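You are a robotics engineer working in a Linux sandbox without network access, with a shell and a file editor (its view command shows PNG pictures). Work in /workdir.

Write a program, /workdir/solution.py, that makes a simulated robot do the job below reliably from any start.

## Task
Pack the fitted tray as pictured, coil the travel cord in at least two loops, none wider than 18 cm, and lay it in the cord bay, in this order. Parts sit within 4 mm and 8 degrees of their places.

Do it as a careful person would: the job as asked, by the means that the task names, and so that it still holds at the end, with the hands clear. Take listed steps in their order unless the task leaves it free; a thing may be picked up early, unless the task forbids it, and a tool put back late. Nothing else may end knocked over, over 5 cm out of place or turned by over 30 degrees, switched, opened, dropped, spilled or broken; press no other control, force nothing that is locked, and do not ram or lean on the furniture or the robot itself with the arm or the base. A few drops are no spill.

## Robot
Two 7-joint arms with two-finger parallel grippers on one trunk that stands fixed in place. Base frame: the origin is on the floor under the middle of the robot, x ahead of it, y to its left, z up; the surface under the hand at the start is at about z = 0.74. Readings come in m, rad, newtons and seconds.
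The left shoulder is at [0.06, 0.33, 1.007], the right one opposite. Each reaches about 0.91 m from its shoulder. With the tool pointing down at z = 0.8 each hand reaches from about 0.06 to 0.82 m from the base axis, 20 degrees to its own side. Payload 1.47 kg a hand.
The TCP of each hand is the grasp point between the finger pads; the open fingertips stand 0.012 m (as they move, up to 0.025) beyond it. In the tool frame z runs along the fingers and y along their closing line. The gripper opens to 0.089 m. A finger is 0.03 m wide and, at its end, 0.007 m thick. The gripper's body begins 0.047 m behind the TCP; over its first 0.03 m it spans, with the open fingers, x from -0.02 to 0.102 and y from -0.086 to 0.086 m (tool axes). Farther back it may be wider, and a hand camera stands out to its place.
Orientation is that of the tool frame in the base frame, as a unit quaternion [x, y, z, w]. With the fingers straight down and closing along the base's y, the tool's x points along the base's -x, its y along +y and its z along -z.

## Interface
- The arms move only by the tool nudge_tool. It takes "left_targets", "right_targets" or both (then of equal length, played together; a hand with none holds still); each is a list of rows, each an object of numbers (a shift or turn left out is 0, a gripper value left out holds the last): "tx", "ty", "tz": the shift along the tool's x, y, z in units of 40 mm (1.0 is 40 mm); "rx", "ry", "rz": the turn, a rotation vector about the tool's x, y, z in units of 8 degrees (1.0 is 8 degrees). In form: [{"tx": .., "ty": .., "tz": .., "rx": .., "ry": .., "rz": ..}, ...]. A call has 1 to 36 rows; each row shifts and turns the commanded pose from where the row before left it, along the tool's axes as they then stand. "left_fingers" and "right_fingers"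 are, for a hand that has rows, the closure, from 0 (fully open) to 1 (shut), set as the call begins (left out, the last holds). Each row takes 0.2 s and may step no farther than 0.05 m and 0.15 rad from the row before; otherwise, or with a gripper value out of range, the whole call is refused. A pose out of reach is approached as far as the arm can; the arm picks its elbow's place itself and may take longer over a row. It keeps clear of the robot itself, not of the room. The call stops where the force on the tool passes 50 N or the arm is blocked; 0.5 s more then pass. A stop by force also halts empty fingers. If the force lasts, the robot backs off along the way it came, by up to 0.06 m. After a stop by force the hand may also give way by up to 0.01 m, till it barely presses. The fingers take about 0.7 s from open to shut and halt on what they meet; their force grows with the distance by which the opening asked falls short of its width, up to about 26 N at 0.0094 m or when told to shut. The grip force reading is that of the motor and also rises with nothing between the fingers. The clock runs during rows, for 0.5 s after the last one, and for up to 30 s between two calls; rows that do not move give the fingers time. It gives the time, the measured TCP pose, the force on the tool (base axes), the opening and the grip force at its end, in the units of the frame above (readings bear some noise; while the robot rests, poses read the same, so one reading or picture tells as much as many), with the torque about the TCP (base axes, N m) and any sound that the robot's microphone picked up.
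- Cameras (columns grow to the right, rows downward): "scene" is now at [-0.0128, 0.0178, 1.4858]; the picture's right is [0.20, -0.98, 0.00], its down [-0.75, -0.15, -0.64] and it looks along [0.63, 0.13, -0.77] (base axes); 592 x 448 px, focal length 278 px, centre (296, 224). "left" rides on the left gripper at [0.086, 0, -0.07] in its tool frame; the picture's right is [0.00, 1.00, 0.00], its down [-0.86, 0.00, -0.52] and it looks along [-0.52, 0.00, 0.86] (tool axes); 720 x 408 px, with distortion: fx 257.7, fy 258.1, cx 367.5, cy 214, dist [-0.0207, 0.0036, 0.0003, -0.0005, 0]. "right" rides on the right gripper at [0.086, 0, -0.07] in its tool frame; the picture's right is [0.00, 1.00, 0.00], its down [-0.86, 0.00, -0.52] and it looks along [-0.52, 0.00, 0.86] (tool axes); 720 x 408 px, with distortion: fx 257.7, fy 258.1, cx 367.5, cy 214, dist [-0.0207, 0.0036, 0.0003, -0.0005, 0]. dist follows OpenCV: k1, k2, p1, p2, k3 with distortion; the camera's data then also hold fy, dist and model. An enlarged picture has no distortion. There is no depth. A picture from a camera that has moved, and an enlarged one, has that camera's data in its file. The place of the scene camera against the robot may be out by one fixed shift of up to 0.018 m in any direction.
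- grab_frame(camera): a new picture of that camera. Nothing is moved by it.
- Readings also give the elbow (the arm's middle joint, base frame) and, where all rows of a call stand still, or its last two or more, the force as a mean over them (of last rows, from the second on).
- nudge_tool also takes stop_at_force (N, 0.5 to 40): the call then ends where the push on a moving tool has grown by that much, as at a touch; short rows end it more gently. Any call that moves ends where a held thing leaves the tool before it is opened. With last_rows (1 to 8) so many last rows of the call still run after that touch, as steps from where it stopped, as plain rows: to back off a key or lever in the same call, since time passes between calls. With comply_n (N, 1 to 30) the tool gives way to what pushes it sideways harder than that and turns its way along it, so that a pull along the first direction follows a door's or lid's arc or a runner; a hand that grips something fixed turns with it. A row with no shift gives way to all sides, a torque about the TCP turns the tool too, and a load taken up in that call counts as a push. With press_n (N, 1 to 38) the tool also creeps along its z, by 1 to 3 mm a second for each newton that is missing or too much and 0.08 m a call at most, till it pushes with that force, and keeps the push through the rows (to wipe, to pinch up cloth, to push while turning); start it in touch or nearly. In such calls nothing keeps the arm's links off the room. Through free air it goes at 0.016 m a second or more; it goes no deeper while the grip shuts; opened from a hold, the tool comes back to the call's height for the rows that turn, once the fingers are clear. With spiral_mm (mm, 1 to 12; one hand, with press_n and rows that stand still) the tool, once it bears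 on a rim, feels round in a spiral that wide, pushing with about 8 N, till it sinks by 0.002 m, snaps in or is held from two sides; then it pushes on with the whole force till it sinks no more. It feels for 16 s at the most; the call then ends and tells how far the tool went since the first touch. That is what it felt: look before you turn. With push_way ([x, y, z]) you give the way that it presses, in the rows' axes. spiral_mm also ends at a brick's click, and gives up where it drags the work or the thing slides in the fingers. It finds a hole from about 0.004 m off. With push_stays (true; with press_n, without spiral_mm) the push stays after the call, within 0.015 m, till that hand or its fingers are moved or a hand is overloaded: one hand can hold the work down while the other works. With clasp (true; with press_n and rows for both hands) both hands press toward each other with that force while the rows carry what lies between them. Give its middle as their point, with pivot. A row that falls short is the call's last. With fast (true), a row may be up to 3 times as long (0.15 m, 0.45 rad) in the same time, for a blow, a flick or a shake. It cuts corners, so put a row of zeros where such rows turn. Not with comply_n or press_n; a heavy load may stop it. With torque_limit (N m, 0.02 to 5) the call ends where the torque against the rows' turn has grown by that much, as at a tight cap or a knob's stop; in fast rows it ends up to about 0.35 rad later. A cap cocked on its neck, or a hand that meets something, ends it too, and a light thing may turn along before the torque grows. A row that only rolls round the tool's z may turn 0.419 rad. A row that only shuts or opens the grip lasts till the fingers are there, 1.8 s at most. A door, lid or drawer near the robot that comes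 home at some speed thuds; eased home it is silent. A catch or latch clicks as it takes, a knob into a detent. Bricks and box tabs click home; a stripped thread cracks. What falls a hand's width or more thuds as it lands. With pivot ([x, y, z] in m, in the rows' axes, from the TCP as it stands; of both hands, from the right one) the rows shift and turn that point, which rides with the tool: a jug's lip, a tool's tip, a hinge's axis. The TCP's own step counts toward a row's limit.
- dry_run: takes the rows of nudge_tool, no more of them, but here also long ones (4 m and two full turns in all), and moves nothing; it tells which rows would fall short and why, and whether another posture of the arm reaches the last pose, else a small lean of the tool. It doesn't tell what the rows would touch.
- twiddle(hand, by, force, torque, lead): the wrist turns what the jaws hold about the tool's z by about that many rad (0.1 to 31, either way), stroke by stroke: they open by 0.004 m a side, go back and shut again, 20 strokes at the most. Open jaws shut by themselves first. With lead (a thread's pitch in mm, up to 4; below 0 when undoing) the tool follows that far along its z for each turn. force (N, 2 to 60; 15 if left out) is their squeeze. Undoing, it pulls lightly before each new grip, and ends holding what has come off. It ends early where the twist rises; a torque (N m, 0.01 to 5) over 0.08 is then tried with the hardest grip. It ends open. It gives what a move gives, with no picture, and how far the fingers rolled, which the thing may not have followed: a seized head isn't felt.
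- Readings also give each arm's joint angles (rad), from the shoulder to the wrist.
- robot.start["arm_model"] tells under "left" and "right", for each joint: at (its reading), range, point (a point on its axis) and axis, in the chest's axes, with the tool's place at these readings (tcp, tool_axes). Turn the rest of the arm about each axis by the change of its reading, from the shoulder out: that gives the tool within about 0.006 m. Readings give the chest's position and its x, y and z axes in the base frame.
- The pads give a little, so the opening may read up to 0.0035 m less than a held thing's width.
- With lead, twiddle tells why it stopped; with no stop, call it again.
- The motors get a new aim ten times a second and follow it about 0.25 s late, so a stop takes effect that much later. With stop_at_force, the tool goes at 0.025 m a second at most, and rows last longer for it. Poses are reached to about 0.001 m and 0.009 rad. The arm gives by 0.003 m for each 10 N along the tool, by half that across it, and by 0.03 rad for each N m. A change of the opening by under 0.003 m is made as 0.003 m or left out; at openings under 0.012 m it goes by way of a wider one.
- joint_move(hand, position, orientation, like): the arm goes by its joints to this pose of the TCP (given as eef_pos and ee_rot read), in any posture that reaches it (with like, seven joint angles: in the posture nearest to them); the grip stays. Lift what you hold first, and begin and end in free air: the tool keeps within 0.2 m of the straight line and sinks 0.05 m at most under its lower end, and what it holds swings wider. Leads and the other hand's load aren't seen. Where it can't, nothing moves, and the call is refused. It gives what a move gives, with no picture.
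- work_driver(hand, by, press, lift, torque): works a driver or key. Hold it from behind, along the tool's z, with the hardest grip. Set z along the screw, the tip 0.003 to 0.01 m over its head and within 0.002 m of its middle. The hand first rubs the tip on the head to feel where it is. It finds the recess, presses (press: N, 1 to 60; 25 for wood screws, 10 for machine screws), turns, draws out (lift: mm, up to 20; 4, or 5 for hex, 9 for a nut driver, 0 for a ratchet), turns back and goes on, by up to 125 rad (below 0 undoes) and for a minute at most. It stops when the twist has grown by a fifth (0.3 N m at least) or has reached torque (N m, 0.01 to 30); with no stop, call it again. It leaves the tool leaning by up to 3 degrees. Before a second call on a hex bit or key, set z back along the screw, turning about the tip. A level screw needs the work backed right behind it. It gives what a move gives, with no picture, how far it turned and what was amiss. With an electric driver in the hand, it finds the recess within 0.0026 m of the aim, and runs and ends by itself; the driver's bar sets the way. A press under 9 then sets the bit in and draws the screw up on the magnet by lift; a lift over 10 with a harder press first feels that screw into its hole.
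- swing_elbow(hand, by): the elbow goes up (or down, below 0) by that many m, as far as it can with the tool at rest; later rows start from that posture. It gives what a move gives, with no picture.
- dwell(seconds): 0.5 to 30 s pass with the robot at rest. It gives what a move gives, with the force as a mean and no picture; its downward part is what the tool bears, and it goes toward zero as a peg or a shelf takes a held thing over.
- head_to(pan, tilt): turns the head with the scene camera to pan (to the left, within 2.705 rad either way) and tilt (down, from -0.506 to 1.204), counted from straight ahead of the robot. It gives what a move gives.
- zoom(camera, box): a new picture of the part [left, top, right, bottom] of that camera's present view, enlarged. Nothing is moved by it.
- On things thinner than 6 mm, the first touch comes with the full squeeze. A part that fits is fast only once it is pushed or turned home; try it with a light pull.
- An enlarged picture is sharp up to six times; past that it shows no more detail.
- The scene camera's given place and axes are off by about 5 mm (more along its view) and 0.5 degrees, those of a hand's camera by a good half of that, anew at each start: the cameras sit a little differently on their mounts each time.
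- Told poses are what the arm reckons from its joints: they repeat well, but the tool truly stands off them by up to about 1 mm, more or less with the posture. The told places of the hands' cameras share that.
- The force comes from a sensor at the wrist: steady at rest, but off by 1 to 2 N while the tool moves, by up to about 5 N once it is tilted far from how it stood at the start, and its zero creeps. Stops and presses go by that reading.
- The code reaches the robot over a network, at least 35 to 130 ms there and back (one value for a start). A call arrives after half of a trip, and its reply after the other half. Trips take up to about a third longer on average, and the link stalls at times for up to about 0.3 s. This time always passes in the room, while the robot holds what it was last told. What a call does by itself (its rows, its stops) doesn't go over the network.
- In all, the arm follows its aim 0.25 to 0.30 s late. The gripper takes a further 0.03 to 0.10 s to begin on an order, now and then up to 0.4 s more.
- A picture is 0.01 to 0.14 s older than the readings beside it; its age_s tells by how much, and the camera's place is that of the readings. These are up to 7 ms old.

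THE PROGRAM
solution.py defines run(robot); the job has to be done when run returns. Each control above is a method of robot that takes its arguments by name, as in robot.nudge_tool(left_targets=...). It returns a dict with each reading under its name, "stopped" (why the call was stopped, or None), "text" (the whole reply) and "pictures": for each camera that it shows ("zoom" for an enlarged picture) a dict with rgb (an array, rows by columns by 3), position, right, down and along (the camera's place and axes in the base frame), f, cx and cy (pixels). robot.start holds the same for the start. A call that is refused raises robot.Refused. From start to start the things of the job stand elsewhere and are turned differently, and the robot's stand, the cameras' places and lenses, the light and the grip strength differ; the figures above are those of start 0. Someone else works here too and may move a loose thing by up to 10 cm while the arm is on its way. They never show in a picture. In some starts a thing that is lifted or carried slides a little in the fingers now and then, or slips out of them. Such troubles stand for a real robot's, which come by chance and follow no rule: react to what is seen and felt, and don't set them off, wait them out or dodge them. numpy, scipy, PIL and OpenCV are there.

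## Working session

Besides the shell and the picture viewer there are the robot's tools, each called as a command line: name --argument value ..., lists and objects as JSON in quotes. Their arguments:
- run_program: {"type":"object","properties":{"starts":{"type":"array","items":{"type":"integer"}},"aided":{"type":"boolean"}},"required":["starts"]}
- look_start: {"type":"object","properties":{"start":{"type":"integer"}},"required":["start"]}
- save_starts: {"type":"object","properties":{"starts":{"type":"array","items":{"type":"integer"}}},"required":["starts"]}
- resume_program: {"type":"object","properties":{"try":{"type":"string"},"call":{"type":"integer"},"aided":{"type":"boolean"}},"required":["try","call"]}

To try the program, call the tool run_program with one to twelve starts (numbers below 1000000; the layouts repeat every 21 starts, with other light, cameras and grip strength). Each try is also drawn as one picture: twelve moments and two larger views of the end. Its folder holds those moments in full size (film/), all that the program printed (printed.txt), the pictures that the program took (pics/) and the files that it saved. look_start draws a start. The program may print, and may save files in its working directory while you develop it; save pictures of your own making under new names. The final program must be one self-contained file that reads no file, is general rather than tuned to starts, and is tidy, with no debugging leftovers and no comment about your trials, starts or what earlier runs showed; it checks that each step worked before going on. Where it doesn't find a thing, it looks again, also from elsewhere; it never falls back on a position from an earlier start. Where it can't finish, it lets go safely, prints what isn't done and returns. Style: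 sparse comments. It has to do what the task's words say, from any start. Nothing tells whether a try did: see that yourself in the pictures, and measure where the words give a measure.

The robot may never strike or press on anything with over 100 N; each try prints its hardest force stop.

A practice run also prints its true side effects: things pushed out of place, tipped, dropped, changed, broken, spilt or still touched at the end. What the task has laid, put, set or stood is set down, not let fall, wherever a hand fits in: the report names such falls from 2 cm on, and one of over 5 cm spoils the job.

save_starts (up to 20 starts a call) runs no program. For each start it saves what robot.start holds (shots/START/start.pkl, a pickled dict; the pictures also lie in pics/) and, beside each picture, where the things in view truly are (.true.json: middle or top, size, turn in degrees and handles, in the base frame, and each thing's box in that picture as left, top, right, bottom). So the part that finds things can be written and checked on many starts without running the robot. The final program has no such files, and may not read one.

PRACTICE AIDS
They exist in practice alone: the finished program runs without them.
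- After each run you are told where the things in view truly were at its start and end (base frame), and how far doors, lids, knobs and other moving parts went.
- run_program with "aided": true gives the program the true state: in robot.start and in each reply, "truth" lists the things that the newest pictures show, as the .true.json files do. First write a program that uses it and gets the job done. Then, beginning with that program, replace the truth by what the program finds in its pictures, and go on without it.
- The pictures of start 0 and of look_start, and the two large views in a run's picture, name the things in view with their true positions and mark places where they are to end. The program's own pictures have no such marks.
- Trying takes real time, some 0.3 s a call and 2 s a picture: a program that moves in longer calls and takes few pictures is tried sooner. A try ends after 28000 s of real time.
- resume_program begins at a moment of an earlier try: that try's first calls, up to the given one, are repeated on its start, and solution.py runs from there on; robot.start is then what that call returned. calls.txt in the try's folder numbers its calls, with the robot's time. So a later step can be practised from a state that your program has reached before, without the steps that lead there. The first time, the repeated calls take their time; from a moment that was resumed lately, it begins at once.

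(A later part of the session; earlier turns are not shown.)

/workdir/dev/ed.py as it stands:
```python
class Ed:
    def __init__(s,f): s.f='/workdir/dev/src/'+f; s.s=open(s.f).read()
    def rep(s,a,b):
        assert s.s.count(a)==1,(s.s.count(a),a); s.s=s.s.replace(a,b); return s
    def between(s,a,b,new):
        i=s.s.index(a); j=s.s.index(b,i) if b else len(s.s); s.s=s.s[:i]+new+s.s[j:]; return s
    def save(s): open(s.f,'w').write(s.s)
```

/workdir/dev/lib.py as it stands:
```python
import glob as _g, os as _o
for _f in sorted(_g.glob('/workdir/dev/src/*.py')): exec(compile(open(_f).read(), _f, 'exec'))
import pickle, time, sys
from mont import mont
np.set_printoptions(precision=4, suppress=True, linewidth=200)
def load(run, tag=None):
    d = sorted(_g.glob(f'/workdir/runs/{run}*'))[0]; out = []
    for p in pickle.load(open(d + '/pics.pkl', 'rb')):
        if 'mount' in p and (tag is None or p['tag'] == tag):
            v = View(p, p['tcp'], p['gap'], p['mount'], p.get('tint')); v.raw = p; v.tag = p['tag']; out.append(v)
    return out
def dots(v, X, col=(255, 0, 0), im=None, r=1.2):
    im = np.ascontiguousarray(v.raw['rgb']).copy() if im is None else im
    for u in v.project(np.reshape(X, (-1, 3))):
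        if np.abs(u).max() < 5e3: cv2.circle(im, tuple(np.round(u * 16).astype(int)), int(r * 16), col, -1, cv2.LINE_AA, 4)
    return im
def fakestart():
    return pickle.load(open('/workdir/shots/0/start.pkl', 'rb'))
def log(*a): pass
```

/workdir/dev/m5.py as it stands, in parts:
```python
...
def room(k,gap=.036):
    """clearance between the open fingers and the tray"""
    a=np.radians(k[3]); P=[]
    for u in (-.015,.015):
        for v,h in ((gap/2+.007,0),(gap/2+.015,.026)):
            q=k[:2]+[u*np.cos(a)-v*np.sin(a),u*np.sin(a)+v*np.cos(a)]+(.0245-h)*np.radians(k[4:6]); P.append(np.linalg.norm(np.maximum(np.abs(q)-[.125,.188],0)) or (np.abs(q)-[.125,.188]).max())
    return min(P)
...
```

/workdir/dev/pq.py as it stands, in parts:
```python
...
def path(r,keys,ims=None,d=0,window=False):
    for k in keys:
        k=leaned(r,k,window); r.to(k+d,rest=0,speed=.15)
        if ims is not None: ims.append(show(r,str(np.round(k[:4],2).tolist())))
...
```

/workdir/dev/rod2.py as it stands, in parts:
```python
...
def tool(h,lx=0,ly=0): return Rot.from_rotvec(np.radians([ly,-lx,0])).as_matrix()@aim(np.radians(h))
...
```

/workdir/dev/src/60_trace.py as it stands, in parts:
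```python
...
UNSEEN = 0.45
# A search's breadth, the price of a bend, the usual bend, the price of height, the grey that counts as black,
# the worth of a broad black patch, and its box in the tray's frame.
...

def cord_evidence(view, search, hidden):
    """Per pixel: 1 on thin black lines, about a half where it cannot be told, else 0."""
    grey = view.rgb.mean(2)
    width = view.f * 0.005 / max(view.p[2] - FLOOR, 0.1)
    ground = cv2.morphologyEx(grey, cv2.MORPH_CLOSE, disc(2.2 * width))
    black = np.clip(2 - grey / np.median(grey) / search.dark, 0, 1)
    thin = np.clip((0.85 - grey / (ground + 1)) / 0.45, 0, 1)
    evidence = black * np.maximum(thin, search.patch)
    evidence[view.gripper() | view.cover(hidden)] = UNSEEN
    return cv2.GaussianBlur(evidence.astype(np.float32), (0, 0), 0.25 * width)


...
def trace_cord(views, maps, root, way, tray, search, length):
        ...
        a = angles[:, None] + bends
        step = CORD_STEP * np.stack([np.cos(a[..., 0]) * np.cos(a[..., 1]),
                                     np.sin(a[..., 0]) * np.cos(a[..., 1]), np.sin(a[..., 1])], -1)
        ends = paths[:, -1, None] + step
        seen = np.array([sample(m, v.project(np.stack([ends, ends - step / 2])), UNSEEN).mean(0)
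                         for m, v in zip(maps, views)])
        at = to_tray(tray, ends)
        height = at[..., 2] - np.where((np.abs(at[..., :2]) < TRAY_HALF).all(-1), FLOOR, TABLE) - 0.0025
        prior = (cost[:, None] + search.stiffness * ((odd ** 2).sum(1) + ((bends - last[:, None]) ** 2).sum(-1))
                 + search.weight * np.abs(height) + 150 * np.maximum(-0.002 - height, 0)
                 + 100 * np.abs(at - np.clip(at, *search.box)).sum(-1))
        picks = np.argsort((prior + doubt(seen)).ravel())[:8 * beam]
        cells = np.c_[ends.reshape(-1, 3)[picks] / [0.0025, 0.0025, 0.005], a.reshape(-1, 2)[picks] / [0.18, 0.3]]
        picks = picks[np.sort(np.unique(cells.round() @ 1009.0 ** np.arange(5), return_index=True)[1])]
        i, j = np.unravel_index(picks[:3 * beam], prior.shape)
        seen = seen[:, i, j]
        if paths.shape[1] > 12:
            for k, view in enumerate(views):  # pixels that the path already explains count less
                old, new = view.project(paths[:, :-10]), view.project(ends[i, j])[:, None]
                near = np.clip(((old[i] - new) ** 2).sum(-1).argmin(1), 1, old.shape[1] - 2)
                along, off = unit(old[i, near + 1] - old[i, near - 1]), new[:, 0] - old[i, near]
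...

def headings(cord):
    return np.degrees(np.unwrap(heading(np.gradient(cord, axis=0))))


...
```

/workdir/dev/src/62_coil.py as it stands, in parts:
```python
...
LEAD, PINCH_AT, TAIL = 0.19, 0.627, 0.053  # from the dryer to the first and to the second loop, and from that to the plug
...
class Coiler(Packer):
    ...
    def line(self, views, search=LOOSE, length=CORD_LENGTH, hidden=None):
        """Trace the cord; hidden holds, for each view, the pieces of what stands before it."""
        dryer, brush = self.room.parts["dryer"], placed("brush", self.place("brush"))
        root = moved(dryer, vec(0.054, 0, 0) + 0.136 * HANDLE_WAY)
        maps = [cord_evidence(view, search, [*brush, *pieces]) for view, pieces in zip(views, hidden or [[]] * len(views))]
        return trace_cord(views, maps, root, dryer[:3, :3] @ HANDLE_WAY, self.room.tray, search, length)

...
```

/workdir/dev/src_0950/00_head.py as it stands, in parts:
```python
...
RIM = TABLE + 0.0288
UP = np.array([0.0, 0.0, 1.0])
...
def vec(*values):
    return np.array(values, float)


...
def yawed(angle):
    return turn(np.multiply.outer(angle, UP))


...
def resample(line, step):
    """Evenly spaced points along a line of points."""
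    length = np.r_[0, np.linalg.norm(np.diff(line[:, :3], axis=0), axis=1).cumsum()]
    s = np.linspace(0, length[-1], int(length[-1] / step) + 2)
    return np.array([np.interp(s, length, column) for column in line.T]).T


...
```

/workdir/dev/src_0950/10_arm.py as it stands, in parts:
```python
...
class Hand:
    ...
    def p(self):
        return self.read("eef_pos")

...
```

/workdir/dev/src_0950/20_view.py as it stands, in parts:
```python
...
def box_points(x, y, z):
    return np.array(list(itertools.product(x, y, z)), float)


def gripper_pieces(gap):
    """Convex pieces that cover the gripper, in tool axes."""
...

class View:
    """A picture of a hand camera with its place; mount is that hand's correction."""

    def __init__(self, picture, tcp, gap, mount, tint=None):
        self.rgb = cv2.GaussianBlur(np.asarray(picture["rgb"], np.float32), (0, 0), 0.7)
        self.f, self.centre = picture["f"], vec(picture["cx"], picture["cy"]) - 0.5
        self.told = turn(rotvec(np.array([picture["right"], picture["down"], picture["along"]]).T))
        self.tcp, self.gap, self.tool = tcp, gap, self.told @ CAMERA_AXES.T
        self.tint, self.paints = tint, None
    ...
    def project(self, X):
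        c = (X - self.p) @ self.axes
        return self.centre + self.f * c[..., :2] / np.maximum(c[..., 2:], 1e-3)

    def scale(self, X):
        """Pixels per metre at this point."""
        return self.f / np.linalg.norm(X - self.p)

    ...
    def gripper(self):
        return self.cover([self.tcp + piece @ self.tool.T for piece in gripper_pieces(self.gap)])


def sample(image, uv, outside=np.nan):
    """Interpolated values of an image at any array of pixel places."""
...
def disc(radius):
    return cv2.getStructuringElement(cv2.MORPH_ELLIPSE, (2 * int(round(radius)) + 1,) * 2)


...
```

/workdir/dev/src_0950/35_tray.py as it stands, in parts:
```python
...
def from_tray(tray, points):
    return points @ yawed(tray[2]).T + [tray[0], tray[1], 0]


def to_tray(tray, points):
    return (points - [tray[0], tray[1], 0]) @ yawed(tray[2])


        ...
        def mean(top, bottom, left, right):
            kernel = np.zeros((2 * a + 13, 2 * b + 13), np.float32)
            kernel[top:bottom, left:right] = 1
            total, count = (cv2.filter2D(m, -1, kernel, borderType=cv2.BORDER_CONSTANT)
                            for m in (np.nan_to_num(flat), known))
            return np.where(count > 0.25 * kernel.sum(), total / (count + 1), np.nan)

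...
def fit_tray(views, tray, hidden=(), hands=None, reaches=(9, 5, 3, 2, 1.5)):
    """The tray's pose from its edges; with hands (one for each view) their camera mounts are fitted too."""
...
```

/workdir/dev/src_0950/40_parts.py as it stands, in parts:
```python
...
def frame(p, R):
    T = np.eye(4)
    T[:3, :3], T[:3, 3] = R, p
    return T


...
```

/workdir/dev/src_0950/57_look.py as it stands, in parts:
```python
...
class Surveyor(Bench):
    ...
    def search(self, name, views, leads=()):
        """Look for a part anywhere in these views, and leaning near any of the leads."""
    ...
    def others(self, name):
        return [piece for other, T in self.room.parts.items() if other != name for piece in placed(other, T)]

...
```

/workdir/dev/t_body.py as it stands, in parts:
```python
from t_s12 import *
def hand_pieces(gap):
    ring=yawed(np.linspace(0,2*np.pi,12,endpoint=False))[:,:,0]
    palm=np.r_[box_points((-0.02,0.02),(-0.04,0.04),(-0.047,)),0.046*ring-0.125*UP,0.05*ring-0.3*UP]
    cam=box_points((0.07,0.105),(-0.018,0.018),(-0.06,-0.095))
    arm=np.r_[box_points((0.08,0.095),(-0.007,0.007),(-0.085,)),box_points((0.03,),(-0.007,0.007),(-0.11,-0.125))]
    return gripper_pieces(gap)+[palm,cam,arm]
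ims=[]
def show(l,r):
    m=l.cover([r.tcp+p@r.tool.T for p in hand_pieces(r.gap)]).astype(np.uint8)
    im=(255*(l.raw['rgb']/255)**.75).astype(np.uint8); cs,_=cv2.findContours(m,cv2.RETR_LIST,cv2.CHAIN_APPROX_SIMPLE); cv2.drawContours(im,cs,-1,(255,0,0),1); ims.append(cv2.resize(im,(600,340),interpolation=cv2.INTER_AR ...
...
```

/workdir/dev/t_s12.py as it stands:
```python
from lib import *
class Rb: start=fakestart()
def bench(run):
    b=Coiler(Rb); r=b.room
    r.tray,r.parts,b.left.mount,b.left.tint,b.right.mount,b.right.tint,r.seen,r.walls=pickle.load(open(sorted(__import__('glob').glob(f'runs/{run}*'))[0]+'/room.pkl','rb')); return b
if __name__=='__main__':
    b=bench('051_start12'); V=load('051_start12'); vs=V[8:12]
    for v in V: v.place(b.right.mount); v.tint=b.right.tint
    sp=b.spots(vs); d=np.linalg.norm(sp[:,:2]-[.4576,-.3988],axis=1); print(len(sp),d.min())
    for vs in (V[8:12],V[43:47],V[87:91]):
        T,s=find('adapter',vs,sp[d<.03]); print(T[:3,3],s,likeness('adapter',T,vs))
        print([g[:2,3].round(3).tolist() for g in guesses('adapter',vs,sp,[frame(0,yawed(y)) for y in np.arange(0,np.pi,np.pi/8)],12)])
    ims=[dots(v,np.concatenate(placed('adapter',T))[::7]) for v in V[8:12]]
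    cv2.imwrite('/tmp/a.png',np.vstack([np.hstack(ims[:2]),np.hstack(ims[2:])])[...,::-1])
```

View /tmp/a.png

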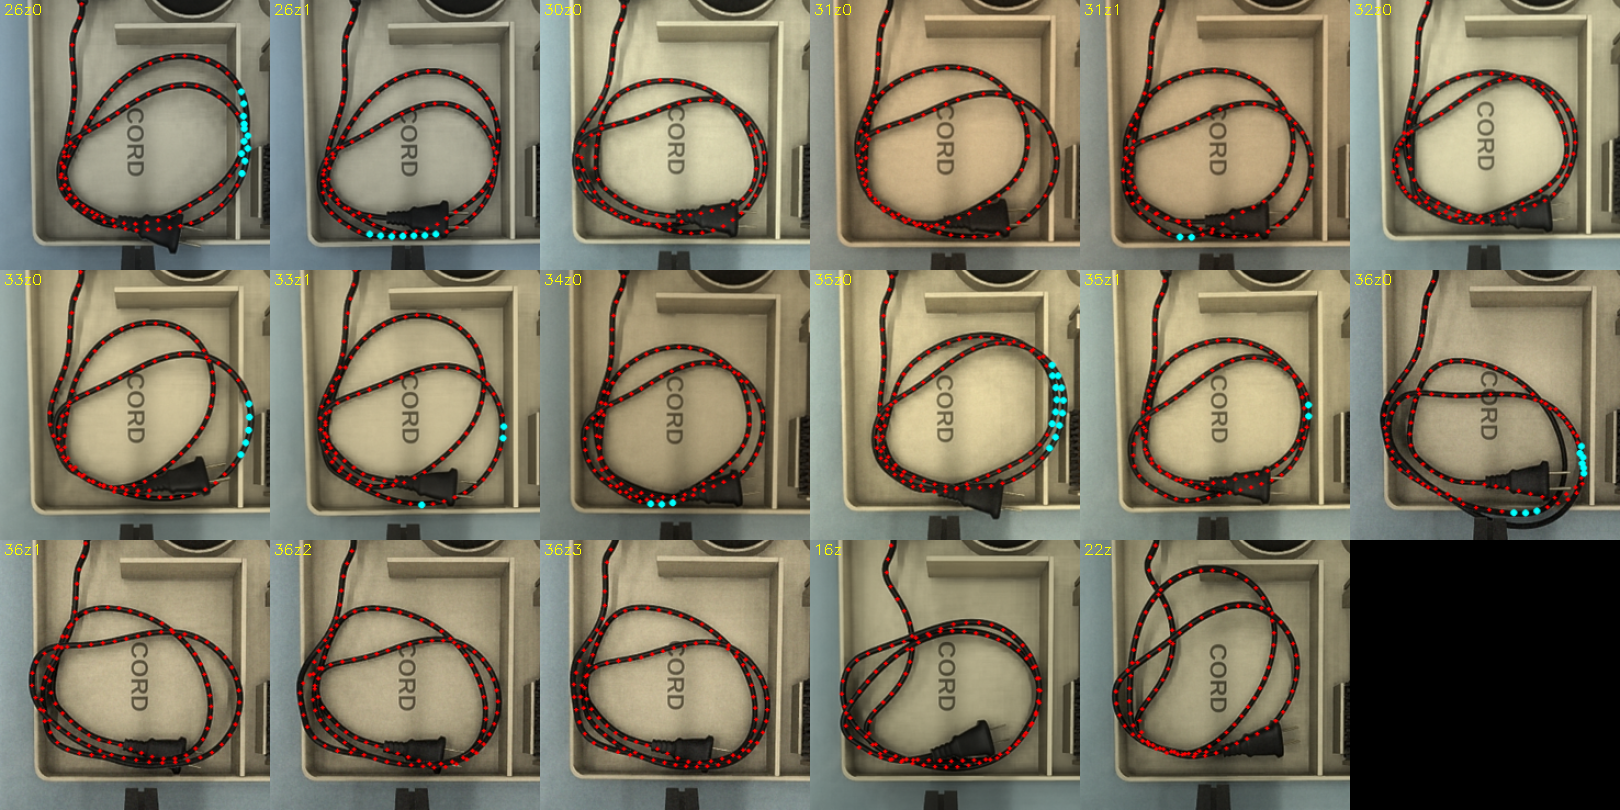

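```bash
cd /workdir; python3 - <<'E'
import sys; sys.path.insert(0,'dev')
from ed import Ed
e=Ed('60_trace.py')
e.between("# A search's breadth","def cord_evidence",'''# A search's breadth and grain, the usual bend, the price of height, the grey that counts as black,
# the worth of a broad black patch, and its box in the tray's frame.
Search = collections.namedtuple("Search", "beam grain curl weight dark patch box")
LOOSE = Search(1200, vec(2, 2, 3, 150, 150) / 1000, 0, 3.5, 0.36, UNSEEN, vec((-0.5, -0.9, 0), (0.3, 0.5, 0.79)))
LIFTED = LOOSE._replace(beam=2500, weight=0.5, box=vec((-0.5, -0.9, 0), (0.3, 0.5, 0.83)))
COILED = Search(3000, vec(2.5, 2.5, 5, 180, 300) / 1000, 0.15, 2.0, 0.3, 0.6, vec((-0.16, -0.22, 0), (0.065, 0.01, 0.8)))


''')
e.rep("search.stiffness * ","2 * ")
e.rep("cells = np.c_[ends.reshape(-1, 3)[picks] / [0.0025, 0.0025, 0.005], a.reshape(-1, 2)[picks] / [0.18, 0.3]]","cells = np.c_[ends.reshape(-1, 3)[picks], a.reshape(-1, 2)[picks]] / search.grain")
e.rep("def headings(cord):",'''def broad_patch(views, points):
    """The middle of those points that fall on a broad black patch in all views."""
    marks = []
    for view in views:
        grey = view.rgb.mean(2)
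        black = ((grey < 0.42 * np.median(grey)) & ~view.gripper()).astype(np.uint8)
        broad = cv2.morphologyEx(black, cv2.MORPH_OPEN, disc(0.0095 * view.scale(points.mean(0))))
        marks.append(sample(np.where(view.gripper(), UNSEEN, broad).astype(np.float32), view.project(points), UNSEEN))
    marks = np.mean(marks, 0)
    return np.median(points[marks > marks.max() - 0.1], 0)


def headings(cord):''')
e.save()
E
cat > dev/t_pl.py <<'E'
from t_s12 import *
import glob
ims=[]
for run in [r.split('/')[-1] for p in sys.argv[1].split(',') for r in sorted(glob.glob(f'runs/{p}*'))]:
  for tag in sys.argv[2].split(','):
    b=bench(run); V=load(run,tag)[:4]
    if not V: continue
    pts=from_tray(b.room.tray,box_points(np.arange(-.15,.055,.003),np.arange(-.215,-.01,.003),np.arange(.746,.8,.003)))
    m=broad_patch(V,pts); print(run[-2:],tag,to_tray(b.room.tray,m).round(3))
    v=V[0]; im=dots(v,m,r=3); u=v.project(m).astype(int); h=60; ims.append(cv2.resize(im[max(0,u[1]-h):u[1]+h,max(0,u[0]-h):u[0]+h],(150,150)))
c=9
while len(ims)%c: ims.append(ims[0]*0)
cv2.imwrite('/tmp/a.png',np.vstack([np.hstack(ims[i:i+c]) for i in range(0,len(ims),c)])[...,::-1])
E
python3 dev/t_pl.py 055_start26,055_start27,055_start3,051_start16,051_start22 z,z0,z1,z2,z3; grep -h -i "plug" runs/055_start36/*.txt | grep -v "^plug" | head -3 | cut -c1-300
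```

```text
26 z0 [-0.021 -0.179  0.77 ]
26 z1 [-0.021 -0.173  0.764]
27 z0 [-0.003 -0.17   0.764]
30 z0 [-0.006 -0.167  0.767]
31 z0 [-0.006 -0.17   0.764]
31 z1 [-0.012 -0.173  0.764]
32 z0 [-0.003 -0.167  0.767]
33 z0 [-0.003 -0.164  0.767]
33 z1 [-0.015 -0.167  0.761]
34 z0 [-0.003 -0.17   0.767]
35 z0 [-0.012 -0.176  0.767]
35 z1 [ 0.    -0.011  0.797]
36 z0 [ 0.003 -0.164  0.773]
36 z1 [-0.015 -0.164  0.761]
36 z2 [-0.021 -0.167  0.761]
36 z3 [-0.021 -0.17   0.761]
16 z [-0.024 -0.167  0.761]
22 z [ 0.    -0.158  0.761]
```

View /tmp/a.png

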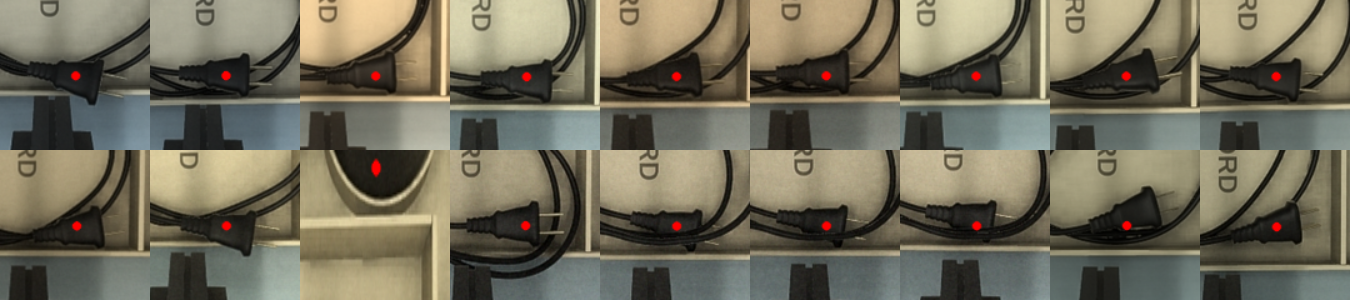

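```bash
cd /workdir; python3 - <<'E'
import sys; sys.path.insert(0,'dev')
from ed import Ed
e=Ed('60_trace.py')
e.between("def broad_patch","def headings(cord):",'''def covered(views, points):
    """Which of these points lie behind something black in all views that show them."""
    marks = []
    for view in views:
        grey = view.rgb.mean(2)
        marks.append(sample(np.where(view.gripper(), np.nan, grey / np.median(grey)).astype(np.float32), view.project(points)))
    return ~(np.array(marks) > 0.45).any(0) & np.isfinite(marks).any(0)


''')
e.save()
E
cat > dev/t_pl.py <<'E'
from t_s12 import *
import glob
ims=[]
for run in [r.split('/')[-1] for p in sys.argv[1].split(',') for r in sorted(glob.glob(f'runs/{p}*'))]:
  for tag in sys.argv[2].split(','):
    b=bench(run); V=load(run,tag)[:4]
    if not V: continue
    W=resample(vec((-.123,-.01,RIM),(-.123,-.186,RIM),(.045,-.186,RIM),(.045,-.01,RIM),(-.05,-.01,RIM)),.002); c=covered(V,from_tray(b.room.tray,W))
    e=np.flatnonzero(np.diff(np.r_[0,c,0])).reshape(-1,2); print(run[-2:],tag,[(W[(i+j)//2][:2].round(3).tolist(),int(2*(j-i))) for i,j in e])
E
python3 dev/t_pl.py 055_start26,055_start27,055_start3,051_start16,051_start22 z,z0,z1,z2,z3
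```

```text
26 z0 [([-0.025, -0.186], 62), ([0.01, -0.186], 4), ([0.022, -0.186], 4), ([0.036, -0.186], 6), ([0.045, -0.141], 8), ([0.045, -0.125], 6), ([0.045, -0.091], 4), ([0.045, -0.067], 6)]
26 z1 [([-0.105, -0.186], 6), ([-0.033, -0.186], 88), ([0.04, -0.186], 2)]
27 z0 []
30 z0 []
31 z0 [([-0.009, -0.186], 48), ([0.045, -0.141], 6)]
31 z1 [([-0.011, -0.186], 20)]
32 z0 []
33 z0 [([0.045, -0.143], 6)]
33 z1 []
34 z0 [([-0.111, -0.186], 6), ([-0.015, -0.186], 110)]
35 z0 [([-0.015, -0.186], 60), ([0.045, -0.143], 4), ([0.045, -0.129], 8), ([0.045, -0.071], 8)]
35 z1 [([-0.071, -0.186], 4), ([-0.009, -0.186], 10), ([0.001, -0.186], 6)]
36 z0 [([0.009, -0.186], 10), ([0.028, -0.186], 4), ([0.045, -0.179], 2)]
36 z1 [([-0.123, -0.106], 12), ([0.045, -0.119], 30)]
36 z2 [([-0.123, -0.108], 12)]
36 z3 []
16 z []
22 z []
```

```bash
cd /workdir; cat > dev/t_pl.py <<'E'
from t_s12 import *
import glob
for run in [r.split('/')[-1] for p in sys.argv[1].split(',') for r in sorted(glob.glob(f'runs/{p}*'))]:
  for tag in sys.argv[2].split(','):
    b=bench(run); V=load(run,tag)[:4]
    if not V: continue
    t,share=fit_tray(V,b.room.tray,b.others(None),reaches=(3.9,3,2,1.5)); print(run[-2:],tag,((t-b.room.tray)*1000).round(1),round(share,2),end=' '); b.room.tray=t
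    W=resample(vec((-.124,-.01,RIM),(-.124,-.187,RIM),(.046,-.187,RIM),(.046,-.01,RIM)),.002); c=covered(V,from_tray(b.room.tray,W))
    e=np.flatnonzero(np.diff(np.r_[0,c,0])).reshape(-1,2); print([(W[(i+j)//2][:2].round(3).tolist(),int(2*(j-i))) for i,j in e])
E
python3 dev/t_pl.py 055_start26,055_start27,055_start3,051_start16,051_start22 z,z0,z1,z2,z3
```

```text
26 z0 [-1.1  2.7  3.5] 0.68 [([-0.112, -0.187], 2), ([-0.018, -0.187], 46), ([0.038, -0.187], 4), ([0.046, -0.143], 8), ([0.046, -0.128], 10), ([0.046, -0.094], 4), ([0.046, -0.068], 8)]
26 z1 [ 1.2  2.9 13. ] 0.69 [([-0.11, -0.187], 6), ([-0.042, -0.187], 72)]
27 z0 [-0.1 -0.2  0.9] 0.91 []
30 z0 [-0.8 -3.   2.5] 0.87 []
31 z0 [-1.2 -3.3  3.6] 0.84 [([0.046, -0.136], 4)]
31 z1 [ 0.8 -2.9 10.5] 0.9 []
32 z0 [-0.1  0.3 -1.8] 0.88 []
33 z0 [-0.5 -2.5  0.8] 0.88 [([0.046, -0.14], 4)]
33 z1 [ 2.2 -2.4 11.5] 0.88 []
34 z0 [-1.6 -4.2  2.6] 0.88 []
35 z0 [-1.1 -2.6  1. ] 0.84 [([-0.004, -0.187], 14), ([0.046, -0.14], 4), ([0.046, -0.126], 8), ([0.046, -0.07], 10)]
35 z1 [ 2.1 -2.6 11.8] 0.92 []
36 z0 [2.2 1.1 7.8] 0.86 [([-0.124, -0.11], 8), ([0.006, -0.187], 8), ([0.026, -0.187], 4)]
36 z1 [2.2 0.5 8.3] 0.88 [([-0.124, -0.1], 18), ([-0.124, -0.116], 8)]
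36 z2 [ 0.6 -0.1  1.4] 0.89 [([-0.124, -0.106], 10)]
36 z3 [-0.1  0.1  0.4] 0.9 []
16 z [-0.  -0.1  1.6] 0.89 []
22 z [ 1.2 -1.7  8. ] 0.84 []
```

```bash
cd /workdir; cat dev/src/30_fit.py; sed -n '/^def fit_tray/,/^def /p' dev/src/35_tray.py; cat dev/src/58_pack.py
```

```text
# ---------------------------------------------------------------- fitting models to edges

def find_edges(image, uv, normals, reach, falling=False):
    """Distance along each normal to the nearest clear edge (bright to dark if falling), else NaN."""
    steps = np.arange(-reach - 1, reach + 1.1, 0.5)
    profile = sample(image, uv[:, None] + steps[:, None] * normals[:, None])
    slope = profile[:, :-2] - profile[:, 2:]
    slope = slope if falling else np.linalg.norm(slope, axis=2) / 1.7
    hidden, slope = np.isnan(slope).any(1), np.nan_to_num(slope)
    peaks = np.where((slope[:, 1:-1] >= slope[:, :-2]) & (slope[:, 1:-1] >= slope[:, 2:]), slope[:, 1:-1], 0)
    i = (np.sqrt(peaks.clip(0)) * np.exp(-0.5 * (steps[2:-2] / reach) ** 2)).argmax(1)
    a, b, c = (slope[np.arange(len(uv)), i + k] for k in range(3))
    offset = steps[i + 2] + 0.25 * np.clip((a - c) / (a - 2 * b + c - 1e-9), -1, 1)
    return np.where((peaks[np.arange(len(uv)), i] > 2) & ~hidden, offset, np.nan)


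def settle(guess, spread, gather, reaches):
    """Robust fit; gather(x, reach) finds edges and gives their distances as a function of x.

    Gives the parameters and the share of the visible edge points that agree with them."""
    guess, spread = np.array(guess, float), np.array(spread, float)
    x, error = guess, np.zeros(0)
    for reach in reaches:
        distances = gather(x, reach)
        error = distances(x)
        J = np.array([distances(x + 1e-5 * e) - error for e in np.eye(len(x))]).T / 1e-5
        found, step = ~np.isnan(error), np.zeros(len(x))
        J, r = J[found], error[found]
        for scale in np.geomspace(reach, max(0.5, reach / 6), 6):
            w = 0.3 / (1 + ((r + J @ step) / scale) ** 2) / max(1, reach / 3) ** 2
            step = -np.linalg.solve((J.T * w) @ J + np.diag(spread ** -2), J.T @ (w * r) + (x - guess) / spread ** 2)
        x = x + step
        error[found] += J @ step
    return x, (np.abs(error) < 1.2).sum() / max(len(error), 30)


def masked(view, pieces=()):
    """The picture with the gripper and these pieces blanked out."""
    image = view.rgb.copy()
    image[view.gripper() | view.cover(pieces)] = np.nan
    return image


def fit_tray(views, tray, hidden=(), hands=None, reaches=(9, 5, 3, 2, 1.5)):
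    """The tray's pose from its edges; with hands (one for each view) their camera mounts are fitted too."""
    images = [masked(view, hidden) for view in views]
    owners = list(dict.fromkeys(hands or []))

    def mount(x):
        for view, hand in zip(views, hands or []):
            view.place(x[3 + 6 * owners.index(hand):][:6])

    def gather(x, reach):
        mount(x)
        marks = []
        for view, image in zip(views, images):
            image = image[..., 0].copy() if reach < 4 else 100 * warmth(image)
            points, ways = tray_edges(to_tray(x, view.p), reach < 4)
            uv, out, on = (view.project(from_tray(x, points + 1e-4 * d)) for d in (0, ways, np.cross(ways, UP)))
            normals = unit(on - uv)[:, ::-1] * [1, -1]
            normals *= np.sign((normals * (out - uv)).sum(1))[:, None]
            seen = np.isfinite(sample(image, uv))
            uv, normals = uv[seen], normals[seen]
            offsets = find_edges(image, uv, normals, reach * max(1, view.scale(from_tray(x, UP * RIM)) / 800), True)
            marks.append((points[seen], uv + offsets[:, None] * normals, normals))

        def distances(y):
            mount(y)
            return np.concatenate([((view.project(from_tray(y, points)) - uv) * normals).sum(1)
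                                   for view, (points, uv, normals) in zip(views, marks)])
        return distances

    x, share = settle(np.concatenate([tray] + [hand.mount for hand in owners]),
                      [0.02, 0.02, 0.05] + [0.004, 0.004, 0.005, 0.006, 0.006, 0.006] * len(owners), gather, reaches)
    mount(x)
    for i, hand in enumerate(owners):
        hand.mount = x[3 + 6 * i:][:6]
    return x[:3], share


# ---------------------------------------------------------------- packing

PLACES = {  # x, y, height and yaw in the tray's frame
    "diffuser": (0.010, 0.048, 0.005, 0), "nozzle": (0.090, 0.150, 0.005, 90), "adapter": (0.090, 0.085, 0.005, 90),
    "spray": (0.090, 0.028, 0.005, 0), "cap": (0.090, 0.028, 0.0543, 0), "brush": (0.085, -0.096, 0.005, -90),
    "dryer": (-0.1106, 0.139, 0.041, 0)}
BAY = vec(-0.039, -0.098, FLOOR)
BAY_HALF = vec(0.080, 0.084)
SPARE_SPOTS = box_points((-0.18, -0.09, 0, 0.08), (-0.27, -0.34, -0.41), [TABLE])
HOVER = 0.06
DRYER_DETOUR = vec((-0.125, 0.27, 0.81), (-0.245, 0.19, 0.81), (-0.245, -0.06, 0.81))  # draws its cord off the tray
OPENING = 0.013
FEELING = np.r_[[vec(0, 0, 0)], 0.003 * yawed(np.arange(6) * np.pi / 3)[:, :, 0]]
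ANY = range(0, 360, 12)
HOLDS = {  # headings of the hand on the upright part, the width gripped, and how low the fingers go
    "diffuser": [(ANY, 0.051, 0.037)],
    "nozzle": [((90, 270), 0.056, 0.028)],
    "adapter": [((0, 180), 0.032, 0.027), ((90, 270), 0.038, 0.027)],
    "spray": [(ANY, 0.028, 0.022)],
    "cap": [(ANY, 0.028, 0.004)],
}
ROUGH_HOLDS = {"nozzle": [(ANY, 0.056, 0.003)], "adapter": [(ANY, 0.048, 0.012)]}  # good enough to fetch it
Plan = collections.namedtuple("Plan", "cost hand grip width goal twist")


def grip(pad, R, width, depth, cost):
    """The tool pose whose fingertips stand depth beyond the point pad, with the width gripped and its cost."""
    return frame(pad - R[:, 2] * (tip_depth(width) - depth), R), width, cost


def grips(name, rough=False):
    """Grips in the part's own frame."""
    def across(pad, yaws, rolls, width, depth):
        return [grip(pad, aim(yaw, pitch) @ turn([roll, 0, 0]), width, depth - 0.011 * abs(roll), 2 * abs(roll) + abs(pitch))
                for yaw in yaws for pitch in np.radians([-12, 0, 12]) for roll in np.radians(rolls)]

    def upright(holds, extra):
        return [grip(UP * (low + 0.009 * np.cos(pitch) + 0.015 * abs(np.sin(pitch))) - short * yawed(yaw)[:, 0],
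                     aim(yaw, pitch), width, 0.009, extra + 2 * pitch ** 2 + 200 * short)
                for yaws, width, low in holds for yaw in np.radians(yaws) for pitch in np.radians([-15, -8, *range(0, 61, 6)])
                for short in ((0, 0.005) if pitch > 0.7 else (0,))]

    if name == "dryer":
        return across(vec(0.054, 0, 0) + 0.058 * HANDLE_WAY, [heading(HANDLE_WAY)], range(-16, 17, 4), 0.0357, 0.011)
    if name == "brush":
        return across(vec(-0.015, 0, 0.0155), (0, np.pi), range(-36, 37, 4), 0.016, 0.009)
    return upright(HOLDS[name], 0) + upright(ROUGH_HOLDS.get(name, []) if rough else [], 0.7)


def lying_grips(name, T, yaws, pitches):
    """Grips from above across the body of a fallen part, in its own frame."""
    points, ways = np.concatenate(SHAPES[name]), []
    middle = moved(T, 0.45 * points[:, 2].max() * UP)
    for yaw, pitch, ahead, high in itertools.product(yaws, np.radians(pitches), (0, 0.005, 0.01), (0, 0.004, 0.008)):
        R = aim(yaw, pitch)
        pad = middle + ahead * yawed(yaw)[:, 0] + high * UP
        G, width, cost = grip(pad, R, round(np.ptp(moved(T, points) @ R[:, 1]), 3), 0.009, 60 * (ahead + high))
        ways.append((np.linalg.solve(T, G), width, cost))
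    return ways


def spun(T, angles):
    return [T @ frame(0, yawed(angle)) for angle in angles]


def effort(hand, relief, poses, gaps):
    """The cost of working at these tool poses (infinite if out of reach or too tight), and the turn of the wrist."""
    cost, wound = np.full(len(poses), np.inf), np.zeros(len(poses))
    for gap in np.unique(gaps):
        i = np.flatnonzero((gaps == gap) & (poses[:, 2, 2] < -0.3) & hand.chain.near_enough(poses[:, :3, 3], poses[:, :3, :3]))
        i = i[relief.hand(poses[i, :3, 3], poses[i, :3, :3], gap, 0.004) > 0.0012]
        if not len(i):
            continue
        p, R = poses[i, :3, 3], poses[i, :3, :3]
        tight = sum(relief.hand(p - 0.015 * R[:, :, 2], R, gap, r) < 0.002 for r in (0.008, 0.016, 0.028))
        q, miss = hand.chain.inverse(p + 0.002 * outward(hand, p), R)
        miss += hand.chain.inverse(p + HOVER * UP, R, q, 16)[1]
        stretch = np.minimum(hand.chain.inverse(p + 0.02 * outward(hand, p), R, q, 16)[1], 0.02)
        fine = (miss < 0.001) & (np.abs(q[:, 6]) < 2.75) & (relief.arm(hand.chain.forward(q)[2]) > 0)
        cost[i] = np.where(fine, 0.3 * tight + 80 * stretch + 0.02 * q[:, 6] ** 2 + 0.3 * q[:, 4] ** 2, np.inf)
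        wound[i] = np.sign(hand.chain.axes[0, 2]) * (q[:, 0] + q[:, 2] - q[:, 6])
    return cost, wound


class Packer(Surveyor):
    """Picks the parts up and sets them down."""

    cord_trails = True

    def plans(self, name, T, goals, ways):
        """Plans to take a part from T to one of the goals with one of the grips; the best first."""
        relief, (G, widths, costs) = self.room.relief(name), map(np.array, zip(*ways))
        found = []
        for hand in self.hands:
            take, before = effort(hand, relief, T @ G, widths + OPENING)
            best = np.argsort(take + costs)[:min(np.isfinite(take).sum(), 60)]
            for goal in goals if len(best) else ():
                leave, after = effort(hand, relief, goal @ G[best], widths[best] + 0.008)
                spin = after - before[best] + wrap(spin_of(goal[:3, :3] @ T[:3, :3].T) - after + before[best])
                total = take[best] + costs[best] + leave + 0.1 * spin ** 2
                found += [Plan(c, hand, G[i], widths[i], goal, s) for c, i, s in zip(total, best, spin) if np.isfinite(c)]
        return sorted(found, key=lambda plan: plan.cost)

    def route(self, name, plan, start, end):
        """Tool poses that carry the part as low as may be between two tool poses, or None."""
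        relief, hand, a, b = self.room.relief(name), plan.hand, start[:3, 3], end[:3, 3]
        load = moved(np.linalg.inv(plan.grip), np.concatenate(SHAPES[name])[::2])
        spin = plan.twist + wrap(spin_of(end[:3, :3] @ start[:3, :3].T) - plan.twist)
        tilt = rotvec(yawed(-spin) @ end[:3, :3] @ start[:3, :3].T)
        tumbling = np.linalg.norm(tilt) > 0.9
        lines = [[a, a + at * (b - a) + bow * unit(np.cross(UP, b - a)), b]
                 for bow in (0, 0.04, -0.04, 0.08, -0.08, 0.13, -0.13) for at in (0.3, 0.5, 0.7)]
        if name == "dryer" and self.cord_trails:
            lines = [[a, *from_tray(self.room.tray, DRYER_DETOUR), b]]
        ways = []
        for line in lines:
            p = resample(np.array(line), min(0.015, (np.linalg.norm(b - a) + 0.01) / (30 if tumbling else 4 + 4 * abs(spin))))
            u = np.linspace(0, 1, len(p))
            R = yawed(spin * u) @ turn(np.outer(u ** 2 if tumbling else np.minimum(3 * u, 1), tilt)) @ start[:3, :3]
            need = 0.012 - np.minimum(relief.above(p, R, load, 0.012), relief.hand(p, R, plan.width, 0.012))
            lift = maximum_filter1d(need.clip(0.015), 5)
            ways.append((lift.mean() + lift.max() + 0.003 * len(p), p + np.outer(lift, UP), R))
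        for _, p, R in sorted(ways, key=lambda way: way[0])[:8]:
            q, miss = hand.chain.inverse(p, R)
            if p[:, 2].max() < 1.0 and miss.max() < 0.001 and relief.arm(hand.chain.forward(q)[2]).min() > 0:
                return list(zip(p, R))
        return None

    def workable(self, name, T, plans):
        return next((plan for plan in plans[:12] if self.route(name, plan, T @ plan.grip, plan.goal @ plan.grip)), None)

    def upright_plans(self, name, T):
        """Plans that bring a part to its place, or else to the cord bay for a better grip."""
        twists, place = np.arange(0, 2 * np.pi, PERIODS.get(name, np.pi / 12)), self.place(name)
        plan = self.workable(name, T, self.plans(name, T, spun(place, twists), grips(name)))
        options, staged = [plan] if plan else [], np.linalg.norm(to_tray(self.room.tray, T[:3, 3]) - BAY) < 0.02
        if name == "dryer" or plan and (plan.cost < 1.5 or staged):
            return options
        for yaw in np.arange(0, PERIODS.get(name, 0.1), np.pi / 6):
            stop = frame(from_tray(self.room.tray, BAY), yawed(yaw))
            onward = self.plans(name, stop, spun(place, twists), grips(name))
            if onward:
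                options += [way._replace(cost=way.cost + 0.5 * onward[0].cost)
                            for way in self.plans(name, T, spun(stop, twists), grips(name, True))]
        return options

    def fallen_plans(self, name, T):
        """Plans that turn a fallen part toward upright on the bare table, or else lay it there for a better grip."""
        spots = np.r_[[moved(T, MIDDLES[name])], from_tray(self.room.tray, SPARE_SPOTS)] * [1, 1, 0] + TABLE * UP
        spots = spots[self.room.relief(name).at(spots, 0.04) < TABLE + 0.001]
        spots = spots[np.argsort(np.linalg.norm(spots - T[:3, 3], axis=1))[:3]]
        yaws = [heading(T[:3, 2])] if T[2, 2] > -0.85 else heading(T[:3, 0]) + np.arange(4) * np.pi / 2
        options = []
        for yaw in yaws:
            R = turn(-min(np.arccos(0.999 * T[2, 2]), np.pi / 2) * yawed(yaw)[:, 1]) @ T[:3, :3]
            goals = [grounded(name, Q @ R, spot) for spot in spots for Q in yawed(np.arange(8) * np.pi / 4)]
            options += self.plans(name, T, goals, lying_grips(name, T, [yaw], range(-34, -17, 4)))
        goals = [grounded(name, yawed(side - yaws[0]) @ T[:3, :3], spot) for spot in spots[1:] for side in (-np.pi / 2, np.pi / 2)]
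        ways = lying_grips(name, T, [yaws[0], yaws[0] + np.pi], range(-24, 49, 12))
        return options + [way._replace(cost=way.cost + 3) for way in self.plans(name, T, goals, ways)]

    def plan(self, name, T):
        options = self.fallen_plans(name, T) if name in FALLS and fallen(T) else self.upright_plans(name, T)
        plan = self.workable(name, T, sorted(options, key=lambda way: way.cost))
        if not plan:
            raise Trouble(f"the {name} cannot be reached")
        return plan

    def seated(self, name):
        T, place = self.room.parts[name], self.place(name)
        off = moved(T, MIDDLES[name]) - moved(place, MIDDLES[name])
        twist = wrap(spin_of(T[:3, :3] @ place[:3, :3].T), PERIODS[name]) if name in PERIODS else 0
        log("seated?", name, off * 1000, round(np.degrees(twist), 1))  #D
        return np.linalg.norm(off) < 0.0045 and abs(twist) < np.radians(7) and T[2, 2] > np.cos(np.radians(7))

    def pick(self, name, plan):
        """Close the hand on the part; gives the part's pose in the tool's axes."""
        hand, parts = plan.hand, self.room.parts
        tool, before = parts[name] @ plan.grip, parts[name]
        self.go(hand, tool[:3, 3] + HOVER * UP, tool[:3, :3])
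        hand.fingers(plan.width + OPENING)
        view = hand.look(moved(before, MIDDLES[name]), 0.2)
        if not self.confirm(name, [view]) or np.abs(parts[name] - before)[:3, 3].max() > 0.006:
            raise Trouble(f"the {name} has been moved")
        tool = parts[name] @ plan.grip
        p, R = tool[:3, 3], tool[:3, :3]
        near = p - 0.015 * R[:, 2]
        hand.move(vec(*near[:2], hand.p[2]), R)
        if hand.follow([(near, R), (p, R)], stop_at_force=6):
            self.upset.add(name)
            hand.move(hand.p + HOVER * UP)
            raise Trouble(f"the fingers met something beside the {name}")
        hand.fingers(0)
        log("gripped", name, hand.side, round(hand.gap, 4), plan.width, (hand.p - p) * 1000, hand.read("gripper_force"))  #D
        if not 0.62 * plan.width < hand.gap < plan.width + 0.004:
            self.upset.add(name)
            self.release(hand, plan.width + OPENING)
            raise Trouble(f"the grip on the {name} is wrong")
        held = np.linalg.solve(frame(hand.p, hand.R), parts[name])
        held[1, 3] = np.linalg.inv(plan.grip)[1, 3]
        return held

    def release(self, hand, gap):
        hand.fingers(gap)
        back = hand.p - 0.015 * hand.R[:, 2]
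        hand.follow([(back, hand.R), (back + (HOVER - 0.015) * UP, hand.R)])

    def in_hand(self, name, hand, held):
        """The held part's pose in the tool's axes as the camera sees it, and the score."""
        tool = frame(hand.p, hand.R)
        view = hand.look(moved(tool @ held, MIDDLES[name]), 0.16)
        T, score = best_fit(name, [tool @ held], [view], vec(0.004, 0.001, 0.004, 0, 0.1, 0), (5, 3, 2, 1.5, 1.5), about=tool)
        return np.linalg.solve(tool, T), score

    def carry(self, name, hand, poses, **options):
        """Move with a part in the hand, and notice if it is lost."""
        parts = self.room.parts
        held = np.linalg.solve(frame(hand.p, hand.R), parts[name])
        stop = hand.follow(poses, **options)
        parts[name] = frame(hand.p, hand.R) @ held
        if hand.gap < 0.004 or "left the tool" in (stop or ""):
            log("LOST", name, stop, hand.gap, parts[name][:3, 3])  #D
            middle = moved(parts[name], MIDDLES[name])
            parts[name] = grounded(name, parts[name][:3, :3], vec(*middle[:2], FLOOR if self.room.on_tray(middle) else TABLE))
            self.upset.add(name)
            hand.move(hand.p + HOVER * UP)
            raise Trouble(f"the {name} slipped out of the fingers")
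        return stop

    def convey(self, name, plan, route):
        """Carry a part along its route. If it slides till it hangs by a thinner place, put it back."""
        hand, start, before, gap = plan.hand, (plan.hand.p, plan.hand.R), self.room.parts[name], plan.hand.gap
        stage = 2 if name == "spray" else len(route)
        for i in range(0, len(route), stage):
            stop = self.carry(name, hand, route[i:i + stage])
            if stop or hand.gap < gap - 0.005:
                log("SLID", name, stop, hand.gap)  #D
                done = route[:i + 1 + np.argmin([np.linalg.norm(p - hand.p) for p, _ in route[i:i + stage]])]
                self.carry(name, hand, [(p + 0.04 * UP, R) for p, R in done[::-1]])
                self.carry(name, hand, [start], step=0.004, stop_at_force=4)
                self.room.parts[name] = before
                self.upset.add(name)
                self.release(hand, plan.width + OPENING)
                raise Trouble(f"the {name} had to be put back")

    def set_down(self, name, plan, held):
        """Lower the part by touch; where it bears on a rim, try a little to the side."""
        hand, tool = plan.hand, plan.goal @ np.linalg.inv(held)
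        p, R, high = tool[:3, 3], tool[:3, :3], []
        for shift in [*FEELING, None]:
            at = p + (FEELING[np.argmin(np.array(high) - 0.002 * (np.arange(len(high)) == 0))] if shift is None else shift)
            self.carry(name, hand, [(vec(*at[:2], max(hand.p[2] + 0.004 * bool(high), p[2] + 0.02)), R), (at + 0.02 * UP, R)], stop_at_force=6)
            self.carry(name, hand, [(at - 0.004 * UP, R)], step=0.002, stop_at_force=4)
            high.append(hand.p[2] - p[2])
            log("down", (hand.p - p) * 1000, hand.read("wrist_force"))  #D
            if high[-1] < 0.0055:
                break
        if name == "cap" and plan.goal[2, 3] > RIM:
            for force in (16, 24):
                self.carry(name, hand, [(hand.p - 0.012 * UP, R)], step=0.001, stop_at_force=force)
                log("push", force, (hand.p - p) * 1000, hand.read("wrist_force"))  #D
                if hand.p[2] - p[2] < high[-1] - 0.0011:
                    break
            hand.move(vec(*at[:2], hand.p[2] + 0.0005), R)

    def transfer(self, name, plan):
        hand, parts = plan.hand, self.room.parts
        unsteady = fallen(parts[name])
        held = self.pick(name, plan)
        first, score = self.in_hand(name, hand, held)
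        log("first", (first - held)[:3, 3] * 1000, np.degrees(rotvec(first[:3, :3] @ held[:3, :3].T)), round(score, 2))  #D
        route = self.route(name, plan, frame(hand.p, hand.R), plan.goal @ np.linalg.inv(held))
        if route is None:
            self.release(hand, plan.width + OPENING)
            raise Trouble(f"there is no way for the {name}")
        self.convey(name, plan, route[:1] + route[1::2] + route[-1:])
        log("carried", "lift", round(max(p[2] for p, _ in route) - route[0][0][2], 3), round(hand.gap, 4), hand.read("wrist_force"))  #D
        second, score = self.in_hand(name, hand, first)
        log("second", (second - first)[:3, 3] * 1000, np.degrees(rotvec(second[:3, :3] @ first[:3, :3].T)), round(score, 2))  #D
        slide = second @ np.linalg.inv(first)
        if np.abs(second - first)[:3, 3].max() > 0.0035 or np.linalg.norm(rotvec(slide[:3, :3])) > 0.08:
            held = slide @ held
        self.set_down(name, plan, held)
        self.cord_trails &= name != "dryer"
        parts[name] = plan.goal
        if unsteady:
            self.upset.add(name)
        self.release(hand, plan.width + 0.008)

    def pack(self, name):
        for _ in range(9):
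            try:
                T = self.locate(name)
                if self.seated(name):
                    return
                plan = self.plan(name, T)
                log("plan", name, plan.hand.side, round(plan.cost, 2), "tilt", round(np.degrees(np.arccos(-0.9999 * (T @ plan.grip)[2, 2]))), "spin", round(np.degrees(plan.twist)), plan.goal[:3, 3])  #D
                self.transfer(name, plan)
            except Trouble as trouble:
                print(trouble)
        raise Trouble(f"the {name} is not in its place")

    def check_parts(self, names):
        """Look the packed parts over, and put right what has shifted."""
        views = self.tour(self.right, self.room.tray, RIGHT_TRAY) + self.tour(self.left, self.room.tray, LEFT_TRAY)
        self.refit_tray(views)
        for name in names:
            if not (self.confirm(name, views) and self.seated(name)):
                self.pack(name)
```

```bash
cd /workdir; python3 - <<'E'
import sys; sys.path.insert(0,'dev')
from ed import Ed
e=Ed('20_view.py')
e.rep('''class View:''','''def hand_pieces(gap):
    """The same for the whole hand with its camera."""
    ring = yawed(np.arange(12) * np.pi / 6)[:, :, 0]
    palm = np.r_[box_points((-0.02, 0.02), (-0.04, 0.04), [-0.047]), 0.046 * ring - 0.125 * UP, 0.046 * ring - 0.2 * UP]
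    bracket = np.r_[box_points((0.08, 0.095), (-0.007, 0.007), [-0.085]), box_points([0.03], (-0.007, 0.007), (-0.11, -0.125))]
    return [*gripper_pieces(gap), palm, bracket, box_points((0.075, 0.105), (-0.016, 0.016), (-0.065, -0.095))]


class View:''').save()
E
cat > dev/t_hl.py <<'E'
from t_s12 import *
import glob, multiprocessing as mp
def one(c):
    run,i=c; b=bench(run); V=load(run,'w') if i>=0 else load(run,'low'); i=abs(i)
    if len(V)<i+2: return None
    l,r=V[i],V[i+1]; cord,sup=b.line([l,r],LIFTED,LEAD+.01,[[r.tcp+p@r.tool.T for p in hand_pieces(r.gap)],[]]); t=(cord-r.tcp)@r.tool; k=np.abs(t[:,0]-.03).argmin()
    ims=[cv2.resize(dots(v,cord,r=2.5)[:,100:620],(208,164),interpolation=cv2.INTER_AREA) for v in (l,r)]; cv2.putText(ims[0],f'{run[-2:]}:{i}',(3,14),0,.5,(255,255,0),1)
    return f'{run[-11:]} {i} gap {r.gap} z {r.tcp[2]:.3f} sup {sup.mean():.2f} k {k} at {(t[k]*1000).round()} end {(t[-1]*1000).round()}',np.hstack(ims)
cases=[(r.split('/')[-1],i) for p in sys.argv[1].split(',') for r in sorted(glob.glob(f'runs/{p}*')) for i in eval(sys.argv[2])]
R=[r for r in mp.Pool(2).map(one,cases) if r]; print('\n'.join(r[0] for r in R)); ims=[r[1] for r in R]; c=min(4,len(ims))
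while len(ims)%c: ims.append(ims[0]*0)
cv2.imwrite('/tmp/a.png',np.vstack([np.hstack(ims[i:i+c]) for i in range(0,len(ims),c)])[...,::-1])
E
export OMP_NUM_THREADS=1; python3 dev/t_hl.py 055 "[6]"; cp /tmp/a.png /tmp/b.png; python3 dev/t_hl.py 052 "[-2]";  grep -H "^lead" runs/051*/log.txt runs/050*/log.txt runs/048*/log.txt| cut -c6-70
```

```text
055_start25 6 gap 0.0045 z 0.799 sup 0.73 k 15 at [28. 15. 43.] end [-16.  15.  65.]
055_start26 6 gap 0.0048 z 0.799 sup 0.74 k 17 at [27.  4. 54.] end [-1. -4. 59.]
055_start27 6 gap 0.0044 z 0.799 sup 0.73 k 16 at [33. 15. 53.] end [-4.  2. 59.]
055_start28 6 gap 0.0071 z 0.800 sup 0.75 k 17 at [30. 28. 49.] end [ 6. 27. 67.]
055_start29 6 gap 0.0043 z 0.800 sup 0.74 k 17 at [31. 17. 56.] end [ 3.  8. 63.]
055_start30 6 gap 0.0048 z 0.799 sup 0.73 k 17 at [28. 15. 54.] end [ 0.  7. 61.]
055_start31 6 gap 0.0044 z 0.800 sup 0.72 k 18 at [28. 16. 64.] end [ 9.  8. 63.]
055_start32 6 gap 0.0045 z 0.799 sup 0.74 k 16 at [30.  9. 42.] end [-6. -0. 58.]
055_start33 6 gap 0.0043 z 0.800 sup 0.72 k 17 at [32. 20. 59.] end [ 4. 10. 63.]
055_start34 6 gap 0.0043 z 0.799 sup 0.73 k 16 at [33. 14. 44.] end [-3.  4. 59.]
055_start35 6 gap 0.0043 z 0.800 sup 0.73 k 16 at [27.  9. 40.] end [-8.  0. 56.]
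055_start36 6 gap 0.0046 z 0.799 sup 0.72 k 16 at [32. 18. 50.] end [-5.  8. 62.]
052_start22 2 gap 0.0043 z 0.800 sup 0.70 k 17 at [34.  6. 21.] end [ 5. -0. 19.]
051_start15/log.txt:lead [54.9 34.5 68.9] #98
051_start16/log.txt:lead [41.7  3.4 13.6] #103
051_start19/log.txt:lead [31.8 13.7 64.6] #118
051_start19/log.txt:lead [ 46.2  -2.3 -21.3] #126
051_start22/log.txt:lead [40.6  2.9 10.2] #98
051_start24/log.txt:lead [50.3 34.  70.8] #108
050_start3/log.txt:lead [24.6  7.8 49.2] #23
050_start3/log.txt:lead [28.6  0.5 15. ] #31
048_start11/log.txt:lead [57.7 29.2 68.5] #117
048_start8/log.txt:lead [56.  31.9 67.2] #113
```

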